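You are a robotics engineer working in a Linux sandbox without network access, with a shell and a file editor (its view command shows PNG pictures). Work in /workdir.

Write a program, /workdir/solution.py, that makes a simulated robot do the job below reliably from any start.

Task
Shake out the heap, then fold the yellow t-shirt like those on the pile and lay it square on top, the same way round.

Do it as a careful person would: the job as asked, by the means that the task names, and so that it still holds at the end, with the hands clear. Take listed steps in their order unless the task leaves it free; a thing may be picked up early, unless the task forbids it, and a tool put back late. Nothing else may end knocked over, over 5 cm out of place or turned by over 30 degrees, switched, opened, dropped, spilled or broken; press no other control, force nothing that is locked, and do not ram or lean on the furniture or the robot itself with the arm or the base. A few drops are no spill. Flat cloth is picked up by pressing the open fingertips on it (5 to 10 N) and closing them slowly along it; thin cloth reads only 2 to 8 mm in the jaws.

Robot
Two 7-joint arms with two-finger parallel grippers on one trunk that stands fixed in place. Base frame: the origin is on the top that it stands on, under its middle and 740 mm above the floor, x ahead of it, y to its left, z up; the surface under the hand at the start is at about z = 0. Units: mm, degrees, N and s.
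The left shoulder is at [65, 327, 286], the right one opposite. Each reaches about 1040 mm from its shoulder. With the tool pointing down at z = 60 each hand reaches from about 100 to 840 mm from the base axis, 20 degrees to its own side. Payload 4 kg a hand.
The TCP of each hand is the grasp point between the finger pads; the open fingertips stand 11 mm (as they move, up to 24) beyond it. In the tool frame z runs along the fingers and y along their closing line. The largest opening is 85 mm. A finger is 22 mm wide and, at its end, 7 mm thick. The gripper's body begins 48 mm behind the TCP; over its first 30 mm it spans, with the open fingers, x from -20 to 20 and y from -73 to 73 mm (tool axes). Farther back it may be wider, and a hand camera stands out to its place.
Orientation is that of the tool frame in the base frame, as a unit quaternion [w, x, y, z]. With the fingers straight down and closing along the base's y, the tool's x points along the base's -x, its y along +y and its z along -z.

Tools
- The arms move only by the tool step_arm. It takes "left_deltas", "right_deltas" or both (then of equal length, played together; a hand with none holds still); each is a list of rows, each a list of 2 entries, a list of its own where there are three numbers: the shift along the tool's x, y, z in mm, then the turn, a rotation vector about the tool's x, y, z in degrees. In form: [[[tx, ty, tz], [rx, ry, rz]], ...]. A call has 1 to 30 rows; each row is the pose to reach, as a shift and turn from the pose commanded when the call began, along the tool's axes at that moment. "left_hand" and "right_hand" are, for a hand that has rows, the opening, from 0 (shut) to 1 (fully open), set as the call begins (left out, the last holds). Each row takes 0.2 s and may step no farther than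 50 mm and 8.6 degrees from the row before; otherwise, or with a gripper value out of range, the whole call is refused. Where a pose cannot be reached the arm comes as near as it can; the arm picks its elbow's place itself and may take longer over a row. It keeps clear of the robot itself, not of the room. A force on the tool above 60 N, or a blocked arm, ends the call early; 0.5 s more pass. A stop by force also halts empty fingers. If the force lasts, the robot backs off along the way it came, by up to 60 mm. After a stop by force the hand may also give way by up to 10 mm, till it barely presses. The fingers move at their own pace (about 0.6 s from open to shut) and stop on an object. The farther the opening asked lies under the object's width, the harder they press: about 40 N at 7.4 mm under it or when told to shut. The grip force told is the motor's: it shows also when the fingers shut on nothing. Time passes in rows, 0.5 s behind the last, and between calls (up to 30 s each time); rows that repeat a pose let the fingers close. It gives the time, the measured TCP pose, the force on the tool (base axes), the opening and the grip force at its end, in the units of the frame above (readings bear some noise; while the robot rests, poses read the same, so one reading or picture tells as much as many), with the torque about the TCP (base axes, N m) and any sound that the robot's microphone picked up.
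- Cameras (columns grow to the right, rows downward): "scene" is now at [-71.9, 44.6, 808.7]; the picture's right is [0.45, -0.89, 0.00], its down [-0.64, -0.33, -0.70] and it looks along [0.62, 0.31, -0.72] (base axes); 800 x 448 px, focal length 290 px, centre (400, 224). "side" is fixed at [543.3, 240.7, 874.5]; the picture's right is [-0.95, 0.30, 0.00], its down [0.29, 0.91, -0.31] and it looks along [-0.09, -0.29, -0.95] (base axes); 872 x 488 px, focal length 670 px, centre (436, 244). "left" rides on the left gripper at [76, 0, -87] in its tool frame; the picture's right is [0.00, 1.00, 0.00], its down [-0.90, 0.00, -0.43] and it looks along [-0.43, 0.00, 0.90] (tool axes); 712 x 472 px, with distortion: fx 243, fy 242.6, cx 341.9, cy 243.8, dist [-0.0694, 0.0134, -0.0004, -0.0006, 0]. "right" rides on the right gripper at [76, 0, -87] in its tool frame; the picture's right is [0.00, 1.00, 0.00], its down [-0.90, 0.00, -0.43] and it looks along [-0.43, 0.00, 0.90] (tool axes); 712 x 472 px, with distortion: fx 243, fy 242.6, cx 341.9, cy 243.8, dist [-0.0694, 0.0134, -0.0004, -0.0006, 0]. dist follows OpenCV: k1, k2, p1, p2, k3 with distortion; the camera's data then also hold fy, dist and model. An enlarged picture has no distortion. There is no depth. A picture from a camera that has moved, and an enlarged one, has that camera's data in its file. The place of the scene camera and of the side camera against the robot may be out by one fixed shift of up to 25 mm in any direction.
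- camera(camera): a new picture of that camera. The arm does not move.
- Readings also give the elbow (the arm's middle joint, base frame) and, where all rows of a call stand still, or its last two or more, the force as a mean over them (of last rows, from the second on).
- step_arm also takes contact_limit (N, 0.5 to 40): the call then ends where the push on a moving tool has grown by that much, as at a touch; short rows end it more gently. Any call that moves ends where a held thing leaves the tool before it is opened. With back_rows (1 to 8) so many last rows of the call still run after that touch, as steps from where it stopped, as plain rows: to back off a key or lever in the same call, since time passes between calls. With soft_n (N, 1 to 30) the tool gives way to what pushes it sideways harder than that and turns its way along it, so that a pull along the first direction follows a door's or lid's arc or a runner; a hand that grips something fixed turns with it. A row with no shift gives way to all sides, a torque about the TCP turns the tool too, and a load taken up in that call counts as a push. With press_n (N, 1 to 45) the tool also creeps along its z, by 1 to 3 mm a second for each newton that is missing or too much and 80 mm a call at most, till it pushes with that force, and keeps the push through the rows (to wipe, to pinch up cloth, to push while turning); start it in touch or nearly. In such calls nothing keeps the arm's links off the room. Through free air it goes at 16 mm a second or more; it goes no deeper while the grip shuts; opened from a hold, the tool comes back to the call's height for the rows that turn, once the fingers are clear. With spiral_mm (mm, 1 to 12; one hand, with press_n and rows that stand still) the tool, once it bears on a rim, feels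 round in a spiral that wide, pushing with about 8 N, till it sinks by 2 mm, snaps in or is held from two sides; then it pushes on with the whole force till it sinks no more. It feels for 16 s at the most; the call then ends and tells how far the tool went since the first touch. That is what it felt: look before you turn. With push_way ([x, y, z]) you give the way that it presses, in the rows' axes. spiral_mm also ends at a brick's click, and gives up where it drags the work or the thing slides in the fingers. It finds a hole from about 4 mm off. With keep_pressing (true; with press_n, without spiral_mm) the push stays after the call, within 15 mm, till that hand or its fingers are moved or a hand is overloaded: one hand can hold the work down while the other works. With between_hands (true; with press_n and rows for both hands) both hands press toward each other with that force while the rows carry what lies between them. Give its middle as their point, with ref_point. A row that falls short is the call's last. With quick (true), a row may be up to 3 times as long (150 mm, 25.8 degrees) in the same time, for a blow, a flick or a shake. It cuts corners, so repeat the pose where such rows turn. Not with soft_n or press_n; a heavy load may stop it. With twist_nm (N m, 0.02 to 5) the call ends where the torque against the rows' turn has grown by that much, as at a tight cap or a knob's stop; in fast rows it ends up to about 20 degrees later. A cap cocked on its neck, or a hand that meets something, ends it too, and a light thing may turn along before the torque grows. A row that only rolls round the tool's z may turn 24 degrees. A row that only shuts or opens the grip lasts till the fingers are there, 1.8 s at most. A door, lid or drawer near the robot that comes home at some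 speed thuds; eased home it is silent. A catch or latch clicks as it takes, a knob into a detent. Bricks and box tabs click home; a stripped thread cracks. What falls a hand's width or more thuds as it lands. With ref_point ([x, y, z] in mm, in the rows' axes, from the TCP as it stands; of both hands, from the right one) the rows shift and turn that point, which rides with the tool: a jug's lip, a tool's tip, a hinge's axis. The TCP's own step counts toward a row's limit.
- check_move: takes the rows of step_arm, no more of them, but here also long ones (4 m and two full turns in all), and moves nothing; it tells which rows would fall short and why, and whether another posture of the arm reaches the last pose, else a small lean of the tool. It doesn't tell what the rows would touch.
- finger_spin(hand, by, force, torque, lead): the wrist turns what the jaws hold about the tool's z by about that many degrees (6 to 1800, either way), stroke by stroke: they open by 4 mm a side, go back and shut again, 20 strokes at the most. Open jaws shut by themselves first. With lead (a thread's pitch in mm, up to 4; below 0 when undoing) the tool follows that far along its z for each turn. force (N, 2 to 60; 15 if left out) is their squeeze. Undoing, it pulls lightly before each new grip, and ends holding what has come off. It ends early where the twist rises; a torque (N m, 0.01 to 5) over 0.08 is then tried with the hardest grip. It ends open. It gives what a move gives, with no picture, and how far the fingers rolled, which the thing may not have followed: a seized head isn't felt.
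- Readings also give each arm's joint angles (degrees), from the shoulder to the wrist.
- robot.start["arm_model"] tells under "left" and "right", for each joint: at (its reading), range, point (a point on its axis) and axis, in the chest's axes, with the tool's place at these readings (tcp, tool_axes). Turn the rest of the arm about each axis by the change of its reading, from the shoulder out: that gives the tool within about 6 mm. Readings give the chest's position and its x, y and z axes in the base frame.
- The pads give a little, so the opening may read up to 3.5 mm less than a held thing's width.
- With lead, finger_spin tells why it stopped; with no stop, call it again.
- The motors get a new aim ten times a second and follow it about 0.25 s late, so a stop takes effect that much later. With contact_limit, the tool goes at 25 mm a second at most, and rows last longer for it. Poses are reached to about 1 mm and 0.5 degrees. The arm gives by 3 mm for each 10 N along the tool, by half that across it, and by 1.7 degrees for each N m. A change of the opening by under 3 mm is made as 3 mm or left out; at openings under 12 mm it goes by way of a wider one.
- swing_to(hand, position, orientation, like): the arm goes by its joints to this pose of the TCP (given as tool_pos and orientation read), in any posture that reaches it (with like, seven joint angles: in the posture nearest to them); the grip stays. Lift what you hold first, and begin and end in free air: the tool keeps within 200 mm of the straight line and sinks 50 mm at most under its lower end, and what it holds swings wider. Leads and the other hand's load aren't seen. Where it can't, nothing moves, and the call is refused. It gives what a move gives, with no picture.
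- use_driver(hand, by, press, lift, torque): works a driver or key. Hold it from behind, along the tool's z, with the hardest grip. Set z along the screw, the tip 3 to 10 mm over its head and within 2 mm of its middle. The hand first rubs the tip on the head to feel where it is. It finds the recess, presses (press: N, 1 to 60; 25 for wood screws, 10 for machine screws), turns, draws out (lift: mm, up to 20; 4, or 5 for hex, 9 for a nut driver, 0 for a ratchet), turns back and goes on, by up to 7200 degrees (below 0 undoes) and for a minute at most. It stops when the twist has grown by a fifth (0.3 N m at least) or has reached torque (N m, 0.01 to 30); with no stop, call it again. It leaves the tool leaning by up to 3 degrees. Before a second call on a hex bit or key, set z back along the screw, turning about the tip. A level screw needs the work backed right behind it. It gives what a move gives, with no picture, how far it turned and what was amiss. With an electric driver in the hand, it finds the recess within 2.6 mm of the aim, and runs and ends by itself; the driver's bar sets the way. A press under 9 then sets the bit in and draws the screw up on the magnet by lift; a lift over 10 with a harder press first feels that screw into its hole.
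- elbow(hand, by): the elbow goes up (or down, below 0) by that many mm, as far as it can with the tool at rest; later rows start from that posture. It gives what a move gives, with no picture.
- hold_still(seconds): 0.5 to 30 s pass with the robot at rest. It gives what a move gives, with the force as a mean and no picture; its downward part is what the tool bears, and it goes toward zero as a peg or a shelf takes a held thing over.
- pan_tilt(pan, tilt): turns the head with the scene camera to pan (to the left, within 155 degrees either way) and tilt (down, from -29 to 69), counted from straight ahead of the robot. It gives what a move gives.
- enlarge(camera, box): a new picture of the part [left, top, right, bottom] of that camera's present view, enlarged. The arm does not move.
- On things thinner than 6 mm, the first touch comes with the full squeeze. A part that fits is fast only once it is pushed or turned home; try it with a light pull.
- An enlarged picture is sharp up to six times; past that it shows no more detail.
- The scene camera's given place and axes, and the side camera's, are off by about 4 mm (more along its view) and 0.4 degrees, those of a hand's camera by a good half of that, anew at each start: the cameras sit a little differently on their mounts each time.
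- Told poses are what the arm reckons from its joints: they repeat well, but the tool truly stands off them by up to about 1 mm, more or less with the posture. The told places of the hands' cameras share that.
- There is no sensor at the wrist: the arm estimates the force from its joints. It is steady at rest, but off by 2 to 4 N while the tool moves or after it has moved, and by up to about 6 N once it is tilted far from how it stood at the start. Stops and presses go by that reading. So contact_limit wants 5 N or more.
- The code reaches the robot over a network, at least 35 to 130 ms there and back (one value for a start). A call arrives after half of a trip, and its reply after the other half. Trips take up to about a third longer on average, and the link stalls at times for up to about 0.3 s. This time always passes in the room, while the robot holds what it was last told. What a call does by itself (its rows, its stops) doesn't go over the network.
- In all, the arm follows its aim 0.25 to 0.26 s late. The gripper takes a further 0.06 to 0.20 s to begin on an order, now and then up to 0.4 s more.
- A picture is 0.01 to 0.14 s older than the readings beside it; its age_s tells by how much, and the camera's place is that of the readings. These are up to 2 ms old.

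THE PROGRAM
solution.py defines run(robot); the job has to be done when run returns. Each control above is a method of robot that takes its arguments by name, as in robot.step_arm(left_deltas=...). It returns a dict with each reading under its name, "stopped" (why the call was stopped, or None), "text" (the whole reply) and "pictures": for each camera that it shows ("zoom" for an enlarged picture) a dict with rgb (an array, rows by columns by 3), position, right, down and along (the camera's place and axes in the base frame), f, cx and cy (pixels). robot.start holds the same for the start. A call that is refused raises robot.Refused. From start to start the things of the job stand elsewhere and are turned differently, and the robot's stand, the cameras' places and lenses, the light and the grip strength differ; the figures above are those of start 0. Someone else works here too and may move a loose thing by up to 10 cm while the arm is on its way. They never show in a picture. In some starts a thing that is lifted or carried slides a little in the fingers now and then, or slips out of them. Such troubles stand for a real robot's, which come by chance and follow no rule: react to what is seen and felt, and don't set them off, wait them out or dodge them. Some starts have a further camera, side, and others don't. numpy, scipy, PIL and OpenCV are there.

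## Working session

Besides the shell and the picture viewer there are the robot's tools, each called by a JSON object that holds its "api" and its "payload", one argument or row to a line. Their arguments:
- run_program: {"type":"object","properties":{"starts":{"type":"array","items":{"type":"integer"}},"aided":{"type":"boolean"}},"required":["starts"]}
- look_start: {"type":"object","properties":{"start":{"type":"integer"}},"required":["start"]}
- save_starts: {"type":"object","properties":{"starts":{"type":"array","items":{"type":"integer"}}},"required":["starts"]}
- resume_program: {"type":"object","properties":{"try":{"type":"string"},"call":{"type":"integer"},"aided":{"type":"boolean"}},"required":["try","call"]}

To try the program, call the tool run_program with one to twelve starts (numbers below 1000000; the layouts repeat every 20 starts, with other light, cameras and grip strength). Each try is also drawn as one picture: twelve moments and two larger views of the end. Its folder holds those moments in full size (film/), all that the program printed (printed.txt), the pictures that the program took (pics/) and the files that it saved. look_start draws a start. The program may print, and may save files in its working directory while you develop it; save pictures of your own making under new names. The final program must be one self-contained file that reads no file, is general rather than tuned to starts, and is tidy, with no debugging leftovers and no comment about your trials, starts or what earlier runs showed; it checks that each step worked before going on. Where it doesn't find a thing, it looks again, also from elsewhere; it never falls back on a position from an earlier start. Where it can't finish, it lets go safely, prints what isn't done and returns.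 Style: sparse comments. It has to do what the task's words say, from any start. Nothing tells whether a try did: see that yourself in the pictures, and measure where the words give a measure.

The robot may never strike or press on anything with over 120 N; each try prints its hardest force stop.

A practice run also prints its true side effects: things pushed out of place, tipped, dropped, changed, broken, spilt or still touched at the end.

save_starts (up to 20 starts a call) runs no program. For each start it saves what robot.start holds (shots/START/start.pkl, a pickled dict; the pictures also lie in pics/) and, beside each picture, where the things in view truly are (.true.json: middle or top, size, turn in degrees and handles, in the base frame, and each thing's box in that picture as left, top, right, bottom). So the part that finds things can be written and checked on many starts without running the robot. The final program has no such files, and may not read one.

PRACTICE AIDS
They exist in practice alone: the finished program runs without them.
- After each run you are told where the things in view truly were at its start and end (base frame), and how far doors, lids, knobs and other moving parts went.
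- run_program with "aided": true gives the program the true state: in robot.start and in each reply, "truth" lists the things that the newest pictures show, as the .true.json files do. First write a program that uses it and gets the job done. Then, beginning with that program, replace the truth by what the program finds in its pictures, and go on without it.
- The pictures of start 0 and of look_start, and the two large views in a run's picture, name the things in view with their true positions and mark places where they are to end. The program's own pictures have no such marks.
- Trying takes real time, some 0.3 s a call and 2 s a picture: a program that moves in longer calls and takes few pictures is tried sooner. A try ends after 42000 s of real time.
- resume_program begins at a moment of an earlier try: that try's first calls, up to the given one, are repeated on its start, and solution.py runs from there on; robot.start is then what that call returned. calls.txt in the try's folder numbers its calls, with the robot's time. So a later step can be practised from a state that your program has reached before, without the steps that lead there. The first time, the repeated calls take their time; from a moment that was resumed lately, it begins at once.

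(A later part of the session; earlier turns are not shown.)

```bash
cd /workdir && cat src/job.py
```

```text
# ---------------------------------------------------------------- the job

OPENING = 38.0  # of the jaws, for a pinch
RIM = 3.0  # cloth left under the outer fingertip at an edge
BITE = RIM + OPENING
PINCH_BACK = 40.0  # from the packet's collar end to where it is carried
TRIES = 12
GIVE_UP = 125  #DEV


class Stuck(Exception):
    pass


class Folder:
    def __init__(self, robot):
        self.arms = Arms(robot)
        self.room = None
        self.gripping = set()

    # ---- looking

    def survey(self):
        arms = self.arms
        for hand in HANDS:
            arms.swing(hand, arms.plain(hand, arms.shoulder[hand][:2] + (270, 0), 420))
        arms.now = arms.robot.pan_tilt(pan=0, tilt=55)
        pics = [arms.picture('scene')]
        for x, y in ((330, 300), (640, 200), (400, 520), (450, 130)):
            arms.move({LEFT: arms.viewpoint(LEFT, vec(x, y), 450), RIGHT: arms.viewpoint(RIGHT, vec(x, -y), 450)}, step=100)
            pics += [arms.picture(hand) for hand in HANDS]
            if len(pics) >= 5:
                self.room = Room(find_table(pics), arms)
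                pile = find_pile(pics, self.room.inside)
                if pile is not None:
                    self.note_pile(pile)
                    return pics
        raise Stuck('the pile was not found')

    def note_pile(self, pile):
        """Also plans where to fold: which hand takes the collar end, and the shirt's frame for either way of laying it."""
        self.room.put_pile(pile)
        self.width = pile.size[0] + 8
        self.handed = np.sign(across(pile.frame.y)[1])
        plans = {hand: [self.bench(hand, side) for side in (1, -1)] for hand in HANDS}
        self.collar_hand = min(HANDS, key=lambda hand: min(cost for cost, _ in plans[hand]))
        self.benches = dict(zip((1, -1), plans[self.collar_hand]))
        log('pile', pile.frame.origin, round(bearing(pile.frame.y)), pile.size, pile.height, 'collar hand', self.collar_hand, [(round(c, 1), f and f.origin, f and round(bearing(f.y))) for c, f in self.benches.values()])  #DEV

    def bench(self, top, side):
        hem, half = OTHER[top], self.width / 2
        needs = [('flat', x, y, 1) for x in (-half, 0, half) for y in (0, 110, 220, 330, 440)]
        needs += [('lie', x, y, 1) for x, y in ((172, 150), CUFF, (0, LENGTH), (-170, 0))]
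        needs += [(('pinch', hem), 155, 15, 1), (('pinch', top), 188, 380, 1), (('low', hem), -135, 15, 1), (('low', top), -175, 380, 1),
                  (('high', hem), 310, 15, 1), (('high', top), 310, 380, 1)]
        for hand, sign in ((LEFT, 1), (RIGHT, -1)):
            x = -sign * self.handed * side * 85
            needs += [(('pinch', hand), x, 435, 1), (('pinch', hand), x * 1.1, 25, 1)]
        return self.room.place(needs, lambda x, y: crossing(y if top == LEFT else -y) + crossing(-self.handed * across(y)), [side])

    def view(self, centre, line=vec(0, 1), apart=130):
        line = line * np.sign(line[1] + 1e-6)
        self.arms.move({h: self.arms.viewpoint(h, centre + line * apart * s) for h, s in zip(HANDS, (1, -1))},
                       step=100, grip={h: 85 for h in HANDS})
        return [self.arms.picture(hand) for hand in HANDS]

    def look(self, centre, line, z=3):
        pics = self.view(centre, line)
        self.watch_pile(pics)
        sight = Sight(pics, self.room, centre, z)
        dump(sight)  #DEV
        if len(sight.points) < 1500:
            raise Lost('the shirt is not where it was laid')
        return sight

    def watch_pile(self, pics):
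        """Finds the pile anew if bare table shows where it stood."""
        pile = self.room.pile
        grid = Grid(pile.frame.origin, 170, 4)
        top = pile.distance(grid.xy) < -12
        views = [look_down(pic, grid, pile.height) for pic in pics]
        bare = [(top & seen & ~solid(yellow(rgb), 1)).sum() / top.sum() for rgb, seen in views if seen[top].mean() > .6]
        if bare and min(bare) > .06:
            self.measure_pile()

    def measure_pile(self):
        """Looks at the pile from straight above and from beside."""
        arms, old = self.arms, self.room.pile
        near = min(HANDS, key=lambda h: norm(old.frame.origin - self.room.bases[h]))
        arms.move({OTHER[near]: self.rest(OTHER[near])}, step=100)
        pics = []
        for aside in (-110, 110):
            target = old.frame.origin + aside * way(arms.heading(near, old.frame.origin) + 90)
            arms.move({near: arms.viewpoint(near, target, 340)}, step=100, grip={near: 85})
            pics.append(arms.picture(near))
        pile = find_pile(pics, self.room.inside, old)
        if pile is not None and np.abs(pile.size - old.size).max() < 25:
            if norm(pile.frame.origin - old.frame.origin) > 20:
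                self.note_pile(pile)
            self.room.pile = pile
        log('pile now', pile and (pile.frame.origin, round(bearing(pile.frame.y), 1), pile.size, pile.height))  #DEV

    # ---- gripping

    def rest(self, hand):
        return self.arms.plain(hand, self.room.bases[hand] + way(30 if hand == LEFT else -30) * 300, 380)

    def go(self, *ways, **options):
        """A move that keeps above the pile and makes sure that the cloth is still held."""
        arms, fine, at = self.arms, [], dict(self.arms.pose)
        for goal in ways:
            path = [{h: at[h] + (p - at[h]) * k for h, p in goal.items()} for k in np.linspace(0, 1, 13)[1:]]
            low = [w for w in path if any(p[2] < self.room.floor(p[:2]) for p in w.values())]
            fine += [{h: pose(p, max(p[2], self.room.floor(p[:2])), p[3], p[4:]) for h, p in w.items()} for w in low[::2] + [goal]]
            at.update(goal)
        arrived = arms.move(*fine, **options)
        held = {h for h in self.gripping if arms.width(h) > 1}
        if held != self.gripping:
            self.gripping = held
            raise Lost('the cloth slipped out')
        if not arrived and 'contact_limit' not in options:
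            raise Lost('a hand did not get there')

    def stance(self, hand, xy, closing, turn=0.0, later=None):
        """The pose for a pinch with both fingertips level; it leaves the wrist room to turn on the way to a later place."""
        arms = self.arms
        heading = arms.heading(hand, xy)
        then = heading if later is None else arms.heading(hand, later)
        yaws = heading + wrap(closing + vec(90, -90) - heading)
        yaw = min(yaws, key=lambda y: max(abs(y - heading) + 10, abs(y + turn - then)))
        yaw = np.clip(yaw, heading - WRIST_PLAY, heading + WRIST_PLAY)
        for share in np.linspace(0, 1, 7):
            p = pose(xy, 0, yaw + share * wrap(heading - yaw, 180))
            lean = arms.reaching_lean(hand, p, along=p[3], limit=14 + 36 * share)
            if lean is not None:
                return pose(xy, 0, p[3], lean)
        return pose(xy, 0, heading)

    def pinch(self, spots, inward=None, thickness=3.0, opening=OPENING, still=False):
        """Presses the open fingertips on the cloth and shuts them; a hand that misses tries farther inward.

        With still, the inner fingertip keeps its place, so that the cloth is not dragged.
        """
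        arms = self.arms
        for attempt in range(3):
            above = {h: pose(p, 85 + thickness, p[3], p[4:]) for h, p in spots.items()}
            over = {h: pose(p, max(p[2], .6 * arms.pose[h][2]), p[3], p[4:]) for h, p in above.items()}
            self.go(over, step=100, grip={h: opening for h in spots})
            if min(self.room.pile.distance(p[:2]) for p in spots.values()) < 50:
                self.go({h: arms.at(h, z=self.room.pile.height + 25) for h in spots})
                self.go({h: arms.at(h, z=thickness + 1) for h in spots}, contact_limit=10)
            else:
                self.go({h: arms.at(h, z=thickness + 14) for h in spots}, {h: arms.at(h, z=thickness + 1) for h in spots})
            arms.move(*[{h: arms.at(h) for h in spots}] * 2, press_n=7)
            sweep = {h: inward[h] * opening / 2 * still for h in spots}
            arms.move(*[{h: arms.at(h, p[:2] + sweep[h] * k, arms.tip(h)[2]) for h, p in spots.items()} for k in (.1, .5, 1)],
                      press_n=7, grip={h: 0 for h in spots})
            arms.move({h: arms.at(h, z=arms.tip(h)[2] + 6) for h in spots})
            self.gripping |= {h for h in spots if arms.width(h) > 1}
            spots = {h: pose(p[:2] + inward[h] * 10, 0, p[3], p[4:]) for h, p in spots.items() if h not in self.gripping}
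            if not spots:
                return
            self.go({h: arms.at(h, z=60) for h in spots})
        raise Lost('the cloth could not be pinched')

    def release(self, hands=HANDS, slide=None, opening=36):
        """Opens the jaws; a slide then unrolls the edge that they held."""
        arms = self.arms
        self.gripping -= set(hands)
        arms.move(grip={h: opening for h in hands})
        slid = {h: arms.at(h, arms.pose[h][:2] + (0 if slide is None else slide), arms.pose[h][2] + 3) for h in hands}
        arms.move(slid, {h: pose(p, p[2] + 90, p[3], p[4:]) for h, p in slid.items()})

    # ---- from a heap to an open shirt

    def search(self):
        """The loose shirt anywhere on the table."""
        for x, y in ((480, 0), (480, 330), (400, -380), (680, 0), (250, 0)):
            pics = self.view(vec(x, y), apart=170)
            self.watch_pile(pics)
            sight = Sight(pics, self.room, (x, y), 15, 560)
            if len(sight.points) > 1000:
                return self.look(sight.points.mean(0), vec(0, 1), 10)
        raise Stuck('the shirt is not on the table')

    def handier(self, xy):
        return min(HANDS, key=lambda h: self.room.cost(('low', h), xy) + 3 * (h == LEFT))

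    def take_heap(self, xy):
        """Feels for the top of the heap; tells which hand holds it, if any."""
        arms, hand = self.arms, self.handier(xy)
        self.go({hand: arms.viewpoint(hand, xy, 330), OTHER[hand]: self.rest(OTHER[hand])}, step=100)
        sight = Sight([arms.picture(hand)], self.room, xy, 35, 300)
        if len(sight.points) < 1000:
            return None
        xy = sight.points.mean(0)
        self.go({hand: arms.plain(hand, xy, 170)}, step=100)
        for z in (62, 30):
            self.go({hand: arms.plain(hand, xy, z)}, grip={hand: 60})
            arms.move(grip={hand: 0})
            arms.move({hand: arms.at(hand, z=z + 40)})
            if arms.width(hand) > 1:
                self.gripping.add(hand)
                return hand
            arms.move(grip={hand: 60})
        self.release([hand])
        return None

    def take_corner(self, sight, corners=()):
        """Pinches one of these corners, or else the end that sticks out most; tells whether it was an end."""
        middle = sight.points.mean(0)
        ends = [(c, 6) for c in corners] + [(sight.points[np.argmax(sight.points @ way(a))], 0) for a in range(0, 360, 15)]
        options = []
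        for tip, trust in ends:
            near = sight.points[norm(sight.points - tip) < 45]
            inward = unit(near.mean(0) - tip)
            blunt = len(near) * sight.grid.res ** 2 / 300 + 30 * (1 - sight.read(sight.known, tip - inward * 10)[0])
            options += [(self.room.cost(('pinch', h), tip + inward * 22) + blunt - trust - norm(tip - middle) / 40, h, tip, inward) for h in HANDS]
        cost, hand, tip, inward = min(options, key=lambda o: o[0])
        spot = tip + inward * 22
        if cost > 15:
            depth = ndi.distance_transform_edt(sight.cloth)[sight.cloth] * sight.grid.res
            costs = {h: self.room.cost(('pinch', h), sight.points) + short(depth, 35) for h in HANDS}
            hand = min(HANDS, key=lambda h: costs[h].min())
            spot = sight.points[costs[hand].argmin()]
        self.go({OTHER[hand]: self.rest(OTHER[hand])}, step=100)
        self.pinch({hand: self.stance(hand, spot, bearing(inward) + 90)}, {hand: inward}, thickness=8, opening=50)
        return cost <= 15

    def take_tail(self, top):
        """Lifts the shirt to this height and draws it out on the table; the other hand pinches the end that hung lowest."""
        arms, room, (hand,) = self.arms, self.room, self.gripping
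        free, low = OTHER[hand], top * .27
        travel = top - low + 20
        needs = [(('high', hand), 0, 0, 1), (('low', hand), 0, travel, .5), (('pinch', free), 0, 50, 1), (('pinch', free), 0, 160, 1)]
        needs += [('flat', x, y, .3) for x in (-110, 0, 110) for y in (30, travel / 3, travel * 2 / 3, travel)]
        _, line = room.place(needs, lambda x, y: crossing(y if hand == LEFT else -y), [1])
        yaw = self.stance(hand, line(0, 0), bearing(line.x), later=line(0, travel))[3]
        self.go({hand: arms.at(hand, z=max(arms.pose[hand][2], top * .45)), free: self.rest(free)},
                {hand: pose(line(0, 0), top, yaw)}, step=70, grip={free: 85})
        self.go({hand: pose(line(0, travel), low, yaw)})
        self.go({free: arms.viewpoint(free, line(0, 70), 260)}, step=100)
        sight = Sight([arms.picture(free)], room, line(0, 100), 6, 300)
        dump(sight)  #DEV
        points = sight.points[line.local(sight.points)[:, 1] < travel - 150]
        if len(points) < 100:
            raise Lost('no end of the shirt lies within reach')
        tip = points[np.argmax(norm(points - line(0, travel)))]
        inward = unit(points[norm(points - tip) < 45].mean(0) - tip)
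        spot = tip + inward * 22
        if room.cost(('pinch', free), spot) > 25:
            raise Lost('no end of the shirt lies within reach')
        self.pinch({free: self.stance(free, spot, bearing(line.x))}, {free: inward}, thickness=5, opening=50)
        return free

    def span(self):
        return norm(self.arms.pose[LEFT][:3] - self.arms.pose[RIGHT][:3])

    def line(self):
        return unit(self.arms.pose[LEFT][:2] - self.arms.pose[RIGHT][:2])

    def pair(self, centre, z, span, line=None):
        """Poses of both hands on a level line; they turn with it."""
        line = self.line() if line is None else line
        turn = wrap(bearing(line) - bearing(self.line()))
        return {h: pose(centre + s * line * span / 2, z, self.arms.pose[h][3] + turn) for h, s in zip(HANDS, (1, -1))}

    def hang(self, centre, z, line):
        """Lifts the shirt by both hands, draws it taut and shakes it out; gives the span between the hands."""
        arms, span = self.arms, self.span() - 20
        start = (arms.pose[LEFT][:2] + arms.pose[RIGHT][:2]) / 2
        between = unit(self.line() + line)
        self.go(self.pair((start + centre) / 2, z * .7, span, between), self.pair(centre, z, span, line), step=70)
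        for _ in range(2):
            before = span
            self.go(self.pair(centre, z, 620), step=25, contact_limit=7)
            span = self.span() - 14
            if _ and span < before + 25:
                break
            flick = across(line)
            ups, downs = self.pair(centre + flick * 45, z + 55, span - 25), self.pair(centre - flick * 45, z - 15, span - 25)
            self.go(ups, downs, downs, ups, ups, downs, downs, ups, ups, self.pair(centre, z, span - 15), step=140)
        log('span', round(span))  #DEV
        return span

    def lay(self, frame, grips, far):
        """Draws the hanging shirt down along the frame's -x, so that it trails flat as far as x = far."""
        turn = wrap(bearing(frame(*grips[LEFT]) - frame(*grips[RIGHT])) - bearing(self.line()))
        yaws = {h: self.arms.pose[h][3] + turn for h in HANDS}
        self.go({h: pose(frame(far + 70, y), far - x + 30, yaws[h]) for h, (x, y) in grips.items()}, step=70)
        self.go({h: pose(frame(x + 25, y), 22, yaws[h]) for h, (x, y) in grips.items()},
                {h: pose(frame(x, y), 10, yaws[h]) for h, (x, y) in grips.items()})

    def spread(self, frame, depth):
        """Shakes the shirt out, lays it down in the frame and tells how it lies."""
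        span = self.hang(frame(depth * .5, 0), depth + 60, frame.y)
        self.lay(frame, {LEFT: (0, span / 2), RIGHT: (0, -span / 2)}, depth)
        self.release(slide=-frame.x * 25)
        line = frame.y if depth < span else frame.x
        shirt = Shirt(self.look(frame(depth * .5, 0), line), frame, span)
        log('shirt fit', round(shirt.fit, 2), shirt.grips, shirt.shift)  #DEV
        return shirt

    def spread_by_ends(self):
        needs = [('lie', x, y, 1) for x, y in ((0, -260), (0, -130), (0, 0), (0, 130), (0, 260), (160, -172), (160, 0), (160, 172), (330, 0))]
        for hand, s in zip(HANDS, (1, -1)):
            needs += [(('low', hand), 0, s * 250, 1), (('high', hand), 400, s * 250, 1), (('pinch', hand), 305, s * 155, 1),
                      (('pinch', hand), 10, s * 235, .05), ('flat', 335, s * 175, .5)]
        return self.spread(self.room.place(needs, lambda x, y: crossing(y))[1], 335)

    def spread_by_hem(self, corners, body):
        """Takes both hem corners, given by hand, and lays the shirt so that one of its sides can be taken next."""
        top, plans = self.collar_hand, []
        for s in (1, -1):
            needs = [('lie', x, y, 1) for x in (-20, 120, 260, 400) for y in (-172, 0, 172)] + [('lie', 440, 0, 3), ('lie', 290, -s * 250, .3)]
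            needs += [(('pinch', OTHER[top]), 0, s * 155, 1), (('pinch', top), 355, s * 200, 1)]
            for hand, t in zip(HANDS, (1, -1)):
                needs += [(('low', hand), 0, t * 155, 1), (('high', hand), 500, t * 155, 1)]
            plans.append(self.room.place(needs, lambda x, y: crossing(y) + crossing(x if top == LEFT else -x)))
        frame = min(plans, key=lambda plan: plan[0])[1]
        line = unit(corners[LEFT] - corners[RIGHT])
        inward = across(line) * np.sign(across(line) @ (body - corners[LEFT]))
        turn = wrap(bearing(frame.y) - bearing(line))
        spots = {h: self.stance(h, corners[h] - s * line * 17 + inward * (RIM + OPENING / 2), bearing(inward), turn, frame(0, s * 155))
                 for h, s in zip(HANDS, (1, -1))}
        self.pinch(spots, {h: unit(inward - s * line) for h, s in zip(HANDS, (1, -1))})
        return self.spread(frame, LENGTH - 30)

    # ---- folding

    def sleeve_grip(self, sight, frame, side):
        """The place (x, y) on the upper edge of a sleeve that is best for folding it in, and its cost."""
        local = frame.local(sight.points) * [side, 1]
        options = []
        for y in (360, 372, 384, 396, 408):
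            row = local[np.abs(local[:, 1] - y) < 5, 0]
            if len(row) and row.max() > 150:
                x = min(row.max(), 245)
                cost = self.room.cost(('pinch', self.collar_hand), frame(side * (x - BITE / 2), y))
                options.append((cost + abs(y - 384) / 20 + short(x, 205) / 4, vec(side * x, y)))
        return min(options, key=lambda o: o[0], default=(np.inf, None))

    def side_grips(self, sight, frame, side):
        """Where the two hands take one side of the shirt, as points on its edge, and the cost of that."""
        cost, sleeve = self.sleeve_grip(sight, frame, side)
        hem = sight.corner(frame(side * HEM[0], 0), unit(frame.x * side - frame.y))
        if hem is None or sleeve is None:
            return np.inf, None
        hem = frame.local(hem) + (0, 16)
        cost += self.room.cost(('pinch', OTHER[self.collar_hand]), frame(*hem) - frame.x * side * BITE / 2)
        cost += crossing(frame.y if self.collar_hand == LEFT else -frame.y)
        return cost, {self.collar_hand: sleeve, OTHER[self.collar_hand]: hem}

    def take_edge(self, frame, grips, inward, turn=0.0, later=None, thickness=3.0):
        spots = {h: self.stance(h, frame(*g) + inward * (RIM + OPENING / 2), bearing(inward), turn, later and later[h]) for h, g in grips.items()}
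        self.pinch(spots, {h: inward for h in HANDS}, thickness, still=True)

    def turn_over(self, crease, inward, height):
        """Carries the held edge in an arc over the crease, a point on which is given, and lets it go."""
        arms = self.arms
        flap = {h: (crease - arms.pose[h][:2]) @ inward for h in HANDS}
        arc = [{h: arms.at(h, arms.pose[h][:2] + inward * flap[h] * (1 - np.cos(a)), height + .75 * flap[h] * np.sin(a)) for h in HANDS}
               for a in np.radians([35, 70, 110, 145, 180])]
        self.go(*arc, step=40)
        self.release(slide=inward * 40)

    def fold_first_side(self, sight, frame):
        """Takes the flat shirt by one side, lays it face down on the bench and folds that side in; None if no side can be taken."""
        face_up = print_shows(sight, frame, 290)
        options = []
        for side in (1, -1):
            cost, grips = self.side_grips(sight, frame, side)
            bench_cost, bench = self.benches[np.sign(-side * frame.x @ across(frame.y)) * (-1 if face_up else 1)]
            options.append((cost + bench_cost, cost, side, grips, bench))
        log('sides', face_up, [np.round(o[:2], 1).tolist() for o in options])  #DEV
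        _, cost, side, grips, bench = min(options, key=lambda o: o[0])
        if cost > 30:
            return None
        held = {h: vec(BITE - abs(x), y) for h, (x, y) in grips.items()}
        self.take_edge(frame, grips, -side * frame.x, wrap(bearing(bench.y) - bearing(frame.y)), {h: bench(*held[h]) for h in HANDS})
        self.hang(bench(60, 200), 450, unit(bench(*held[LEFT]) - bench(*held[RIGHT])))
        self.lay(bench, held, CUFF[0])
        self.turn_over(bench(-self.width / 2, 0), bench.x, 10)
        return bench

    def fold_second_side(self, frame):
        sight = self.look(frame(50, LENGTH / 2), frame.y, 5)
        fold, bulge = sight.border(frame, 0, -1, 30, 400)
        seam, _ = sight.border(frame, 0, 1, 30, 250)
        y = unit(frame(fold[1], 400) - frame(fold[0], 30))
        x = across(y) * np.sign(across(y) @ frame.x)
        frame = Frame(frame(fold[0], 30) + x * self.width / 2 - y * 30, x, y)
        frame.origin = frame(0, sight.border(frame, 1, -1, -70, 130)[0].mean())
        seam, _ = sight.border(frame, 0, 1, 30, 250)
        length = frame.local(sight.points)[:, 1].max()
        log('after fold 1: fold', fold, 'bulge', round(bulge), 'seam', seam, 'length', round(length))  #DEV
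        if print_shows(sight, frame, 290) or bulge > 14 or np.abs(seam - HEM[0]).max() > 28 or abs(length - LENGTH) > 35:
            raise Lost('the first side is not folded straight')
        cost, grips = self.side_grips(sight, frame, 1)
        if cost > 40:
            raise Lost('the second side cannot be taken')
        self.take_edge(frame, grips, -frame.x)
        self.turn_over(frame(self.width / 2, 0), -frame.x, 10)
        return frame

    def rectangle(self, sight, frame, length):
        """The folded shirt's own frame, with y = 0 at its lower end, its size, and how far it is from square."""
        for _ in range(2):
            (left, bulge_left), (right, bulge_right) = (sight.border(frame, 0, side, 35, length - 55) for side in (-1, 1))
            middle = (left + right) / 2
            y = unit(frame(middle[1], length - 55) - frame(middle[0], 35))
            frame = Frame(frame(middle[0], 35) - y * 35, across(y) * np.sign(across(y) @ frame.x), y)
            end, bulge_end = sight.border(frame, 1, -1, -70, 70)
            frame.origin = frame(0, end.mean())
        size = vec((right - left).mean(), np.percentile(frame.local(sight.points)[:, 1], 99.7))
        log('   rectangle', left, right, end, size, np.array([bulge_left, bulge_right, bulge_end]))  #DEV
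        return frame, size, max(bulge_left, bulge_right, bulge_end, abs(np.diff(right - left)[0]) / 2)

    def fold_in_half(self, frame):
        """Carries the shoulders over to the hem; gives the packet's frame, with y from the crease to the collar."""
        sight = self.look(frame(0, LENGTH / 2), frame.y, 7)
        frame, size, crooked = self.rectangle(sight, frame, LENGTH)
        if abs(size[0] - self.width) > 22 or abs(size[1] - LENGTH) > 35 or crooked > 18:
            raise Lost('the sides are not folded straight')
        local, grips = frame.local(sight.points), {}
        for hand, s in zip(HANDS, (1, -1)):
            x = s * np.sign(frame.x[1]) * (size[0] / 2 - 24)
            grips[hand] = vec(x, local[np.abs(local[:, 0] - x) < 6, 1].max())
        self.take_edge(frame, grips, -frame.y, later={h: frame(grips[h][0], 40) for h in HANDS}, thickness=8)
        self.turn_over(frame(0, size[1] / 2), -frame.y, 20)
        return Frame(frame(0, size[1] / 2), frame.x, -frame.y)

    def stack(self, frame):
        """Takes the packet by the corners of its collar end and trails it down on the pile."""
        arms = self.arms
        sight = self.look(frame(0, LENGTH / 4), frame.x, 12)
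        frame, size, crooked = self.rectangle(sight, frame, LENGTH / 2)
        if np.abs(size - (self.width, self.room.pile.size[1] + 8)).max() > 25 or crooked > 18 or not print_shows(sight, frame, 60):
            raise Lost('the shirt is not folded square')
        self.measure_pile()
        pile = self.room.pile
        sides = {LEFT: self.handed, RIGHT: -self.handed}
        back, half = PINCH_BACK, size[0] / 2 - RIM - OPENING / 2
        turn = wrap(bearing(pile.frame.y) - bearing(frame.y))
        starts = {h: frame(0, size[1] - back) + s * across(frame.y) * half for h, s in sides.items()}
        goal = pile.frame(0, size[1] / 2 - back)
        ends = {h: goal + s * across(pile.frame.y) * half for h, s in sides.items()}
        spots = {h: self.stance(h, starts[h], bearing(frame.x), turn, ends[h]) for h in HANDS}
        self.go({h: self.arms.viewpoint(h, frame(0, size[1] / 2) + s * across(frame.y) * 130, 300) for h, s in sides.items()}, step=100)
        self.pinch(spots, {h: -s * across(frame.y) for h, s in sides.items()}, thickness=12, still=True)
        depth, span = size[1] - back, self.span()
        high = pile.height + depth + 30
        self.go(self.pair(frame(0, depth * .6), depth * .7, span), self.pair(frame(0, depth * .4), high, span))
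        here, there = frame(0, depth * .4), goal - pile.frame.y * (depth + 25)
        carry = [self.pair(here + (there - here) * k, high, span, way(bearing(self.line()) + turn * k)) for k in np.linspace(0, 1, 7)[1:]]
        down = [self.pair(goal - pile.frame.y * d, pile.height + z, span, way(bearing(self.line()) + turn)) for d, z in ((20, 36), (0, 20))]
        far = max(HANDS, key=lambda h: norm(ends[h] - self.room.bases[h]))
        for tilt in (0, 20, 35, 45, 55):
            for w, share in zip(carry + down, [*np.linspace(0, .7, 7)[1:], 1, 1]):
                w[far][4:] = pile.frame.y * tilt * share
            if arms.can(*carry, *down):
                break
        self.go(*carry)
        self.go(*down, step=30)
        self.release(opening=40)
        self.go({h: self.rest(h) for h in HANDS}, step=100)
        self.measure_pile()  #DEV

    # ---- the whole job

    def take_ends(self, sight=None, corners=()):
        """Gets two far ends of the shirt into the hands, from whatever state."""
        if len(self.gripping) == 2:
            self.release([LEFT])
        at_end = bool(self.gripping)
        if not self.gripping:
            at_end = self.take_corner(sight or self.search(), corners)
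        if not at_end:
            self.release([OTHER[self.take_tail(420)]])
        self.take_tail(620)

    def open_up(self, shirt):
        """The next way to lay the shirt down, from the way it lies."""
        sight = shirt.sight
        hems = [shirt.corner(HEM, side) for side in (1, -1)] if shirt.fit > .7 else []
        hems = [c for c in hems if c is not None]
        if len(hems) == 2 and norm(hems[0] - hems[1]) > 200:
            inner = [c + unit(sight.points.mean(0) - c) * 25 for c in hems]
            costs = [self.room.cost(('pinch', LEFT), inner[i]) + self.room.cost(('pinch', RIGHT), inner[1 - i])
                     + crossing(hems[i] - hems[1 - i]) / 2 for i in (0, 1)]
            log('hems', hems, np.round(costs, 1).tolist())  #DEV
            i = int(np.argmin(costs))
            if costs[i] < 40:
                return self.spread_by_hem({LEFT: hems[i], RIGHT: hems[1 - i]}, shirt.place(vec(0, 120)))
        cuffs = [shirt.corner(CUFF, side) for side in (1, -1)] if shirt.fit > .7 else []
        self.take_ends(sight, [c for c in cuffs if c is not None] + hems)
        return self.spread_by_ends()

    def work(self):
        pics = self.survey()
        heap = Sight(pics[1:], self.room, (450, 0), 35, 700).points
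        shirt = None
        for attempt in range(TRIES):
            if self.arms.now['time'] > GIVE_UP: break  #DEV
            try:
                if attempt == 0 and len(heap) > 1000 and self.take_heap(heap.mean(0)):
                    self.release([OTHER[self.take_tail(400)]])
                if shirt is None:
                    self.take_ends()
                    shirt = self.spread_by_ends()
                    continue
                frame = shirt.spread_out()
                frame = frame and self.fold_first_side(shirt.sight, frame)
                if frame is None:
                    shirt = self.open_up(shirt)
                    continue
                self.stack(self.fold_in_half(self.fold_second_side(frame)))
                return
            except Lost as trouble:
                log('LOST', trouble)  #DEV
                shirt = None
        raise Stuck('the shirt is not folded and stacked')


def run(robot):
    robot = Logged(robot)  #DEV
    folder = Folder(robot)
    try:
        folder.work()
    except Stuck as trouble:
        print('Not done:', trouble)
```

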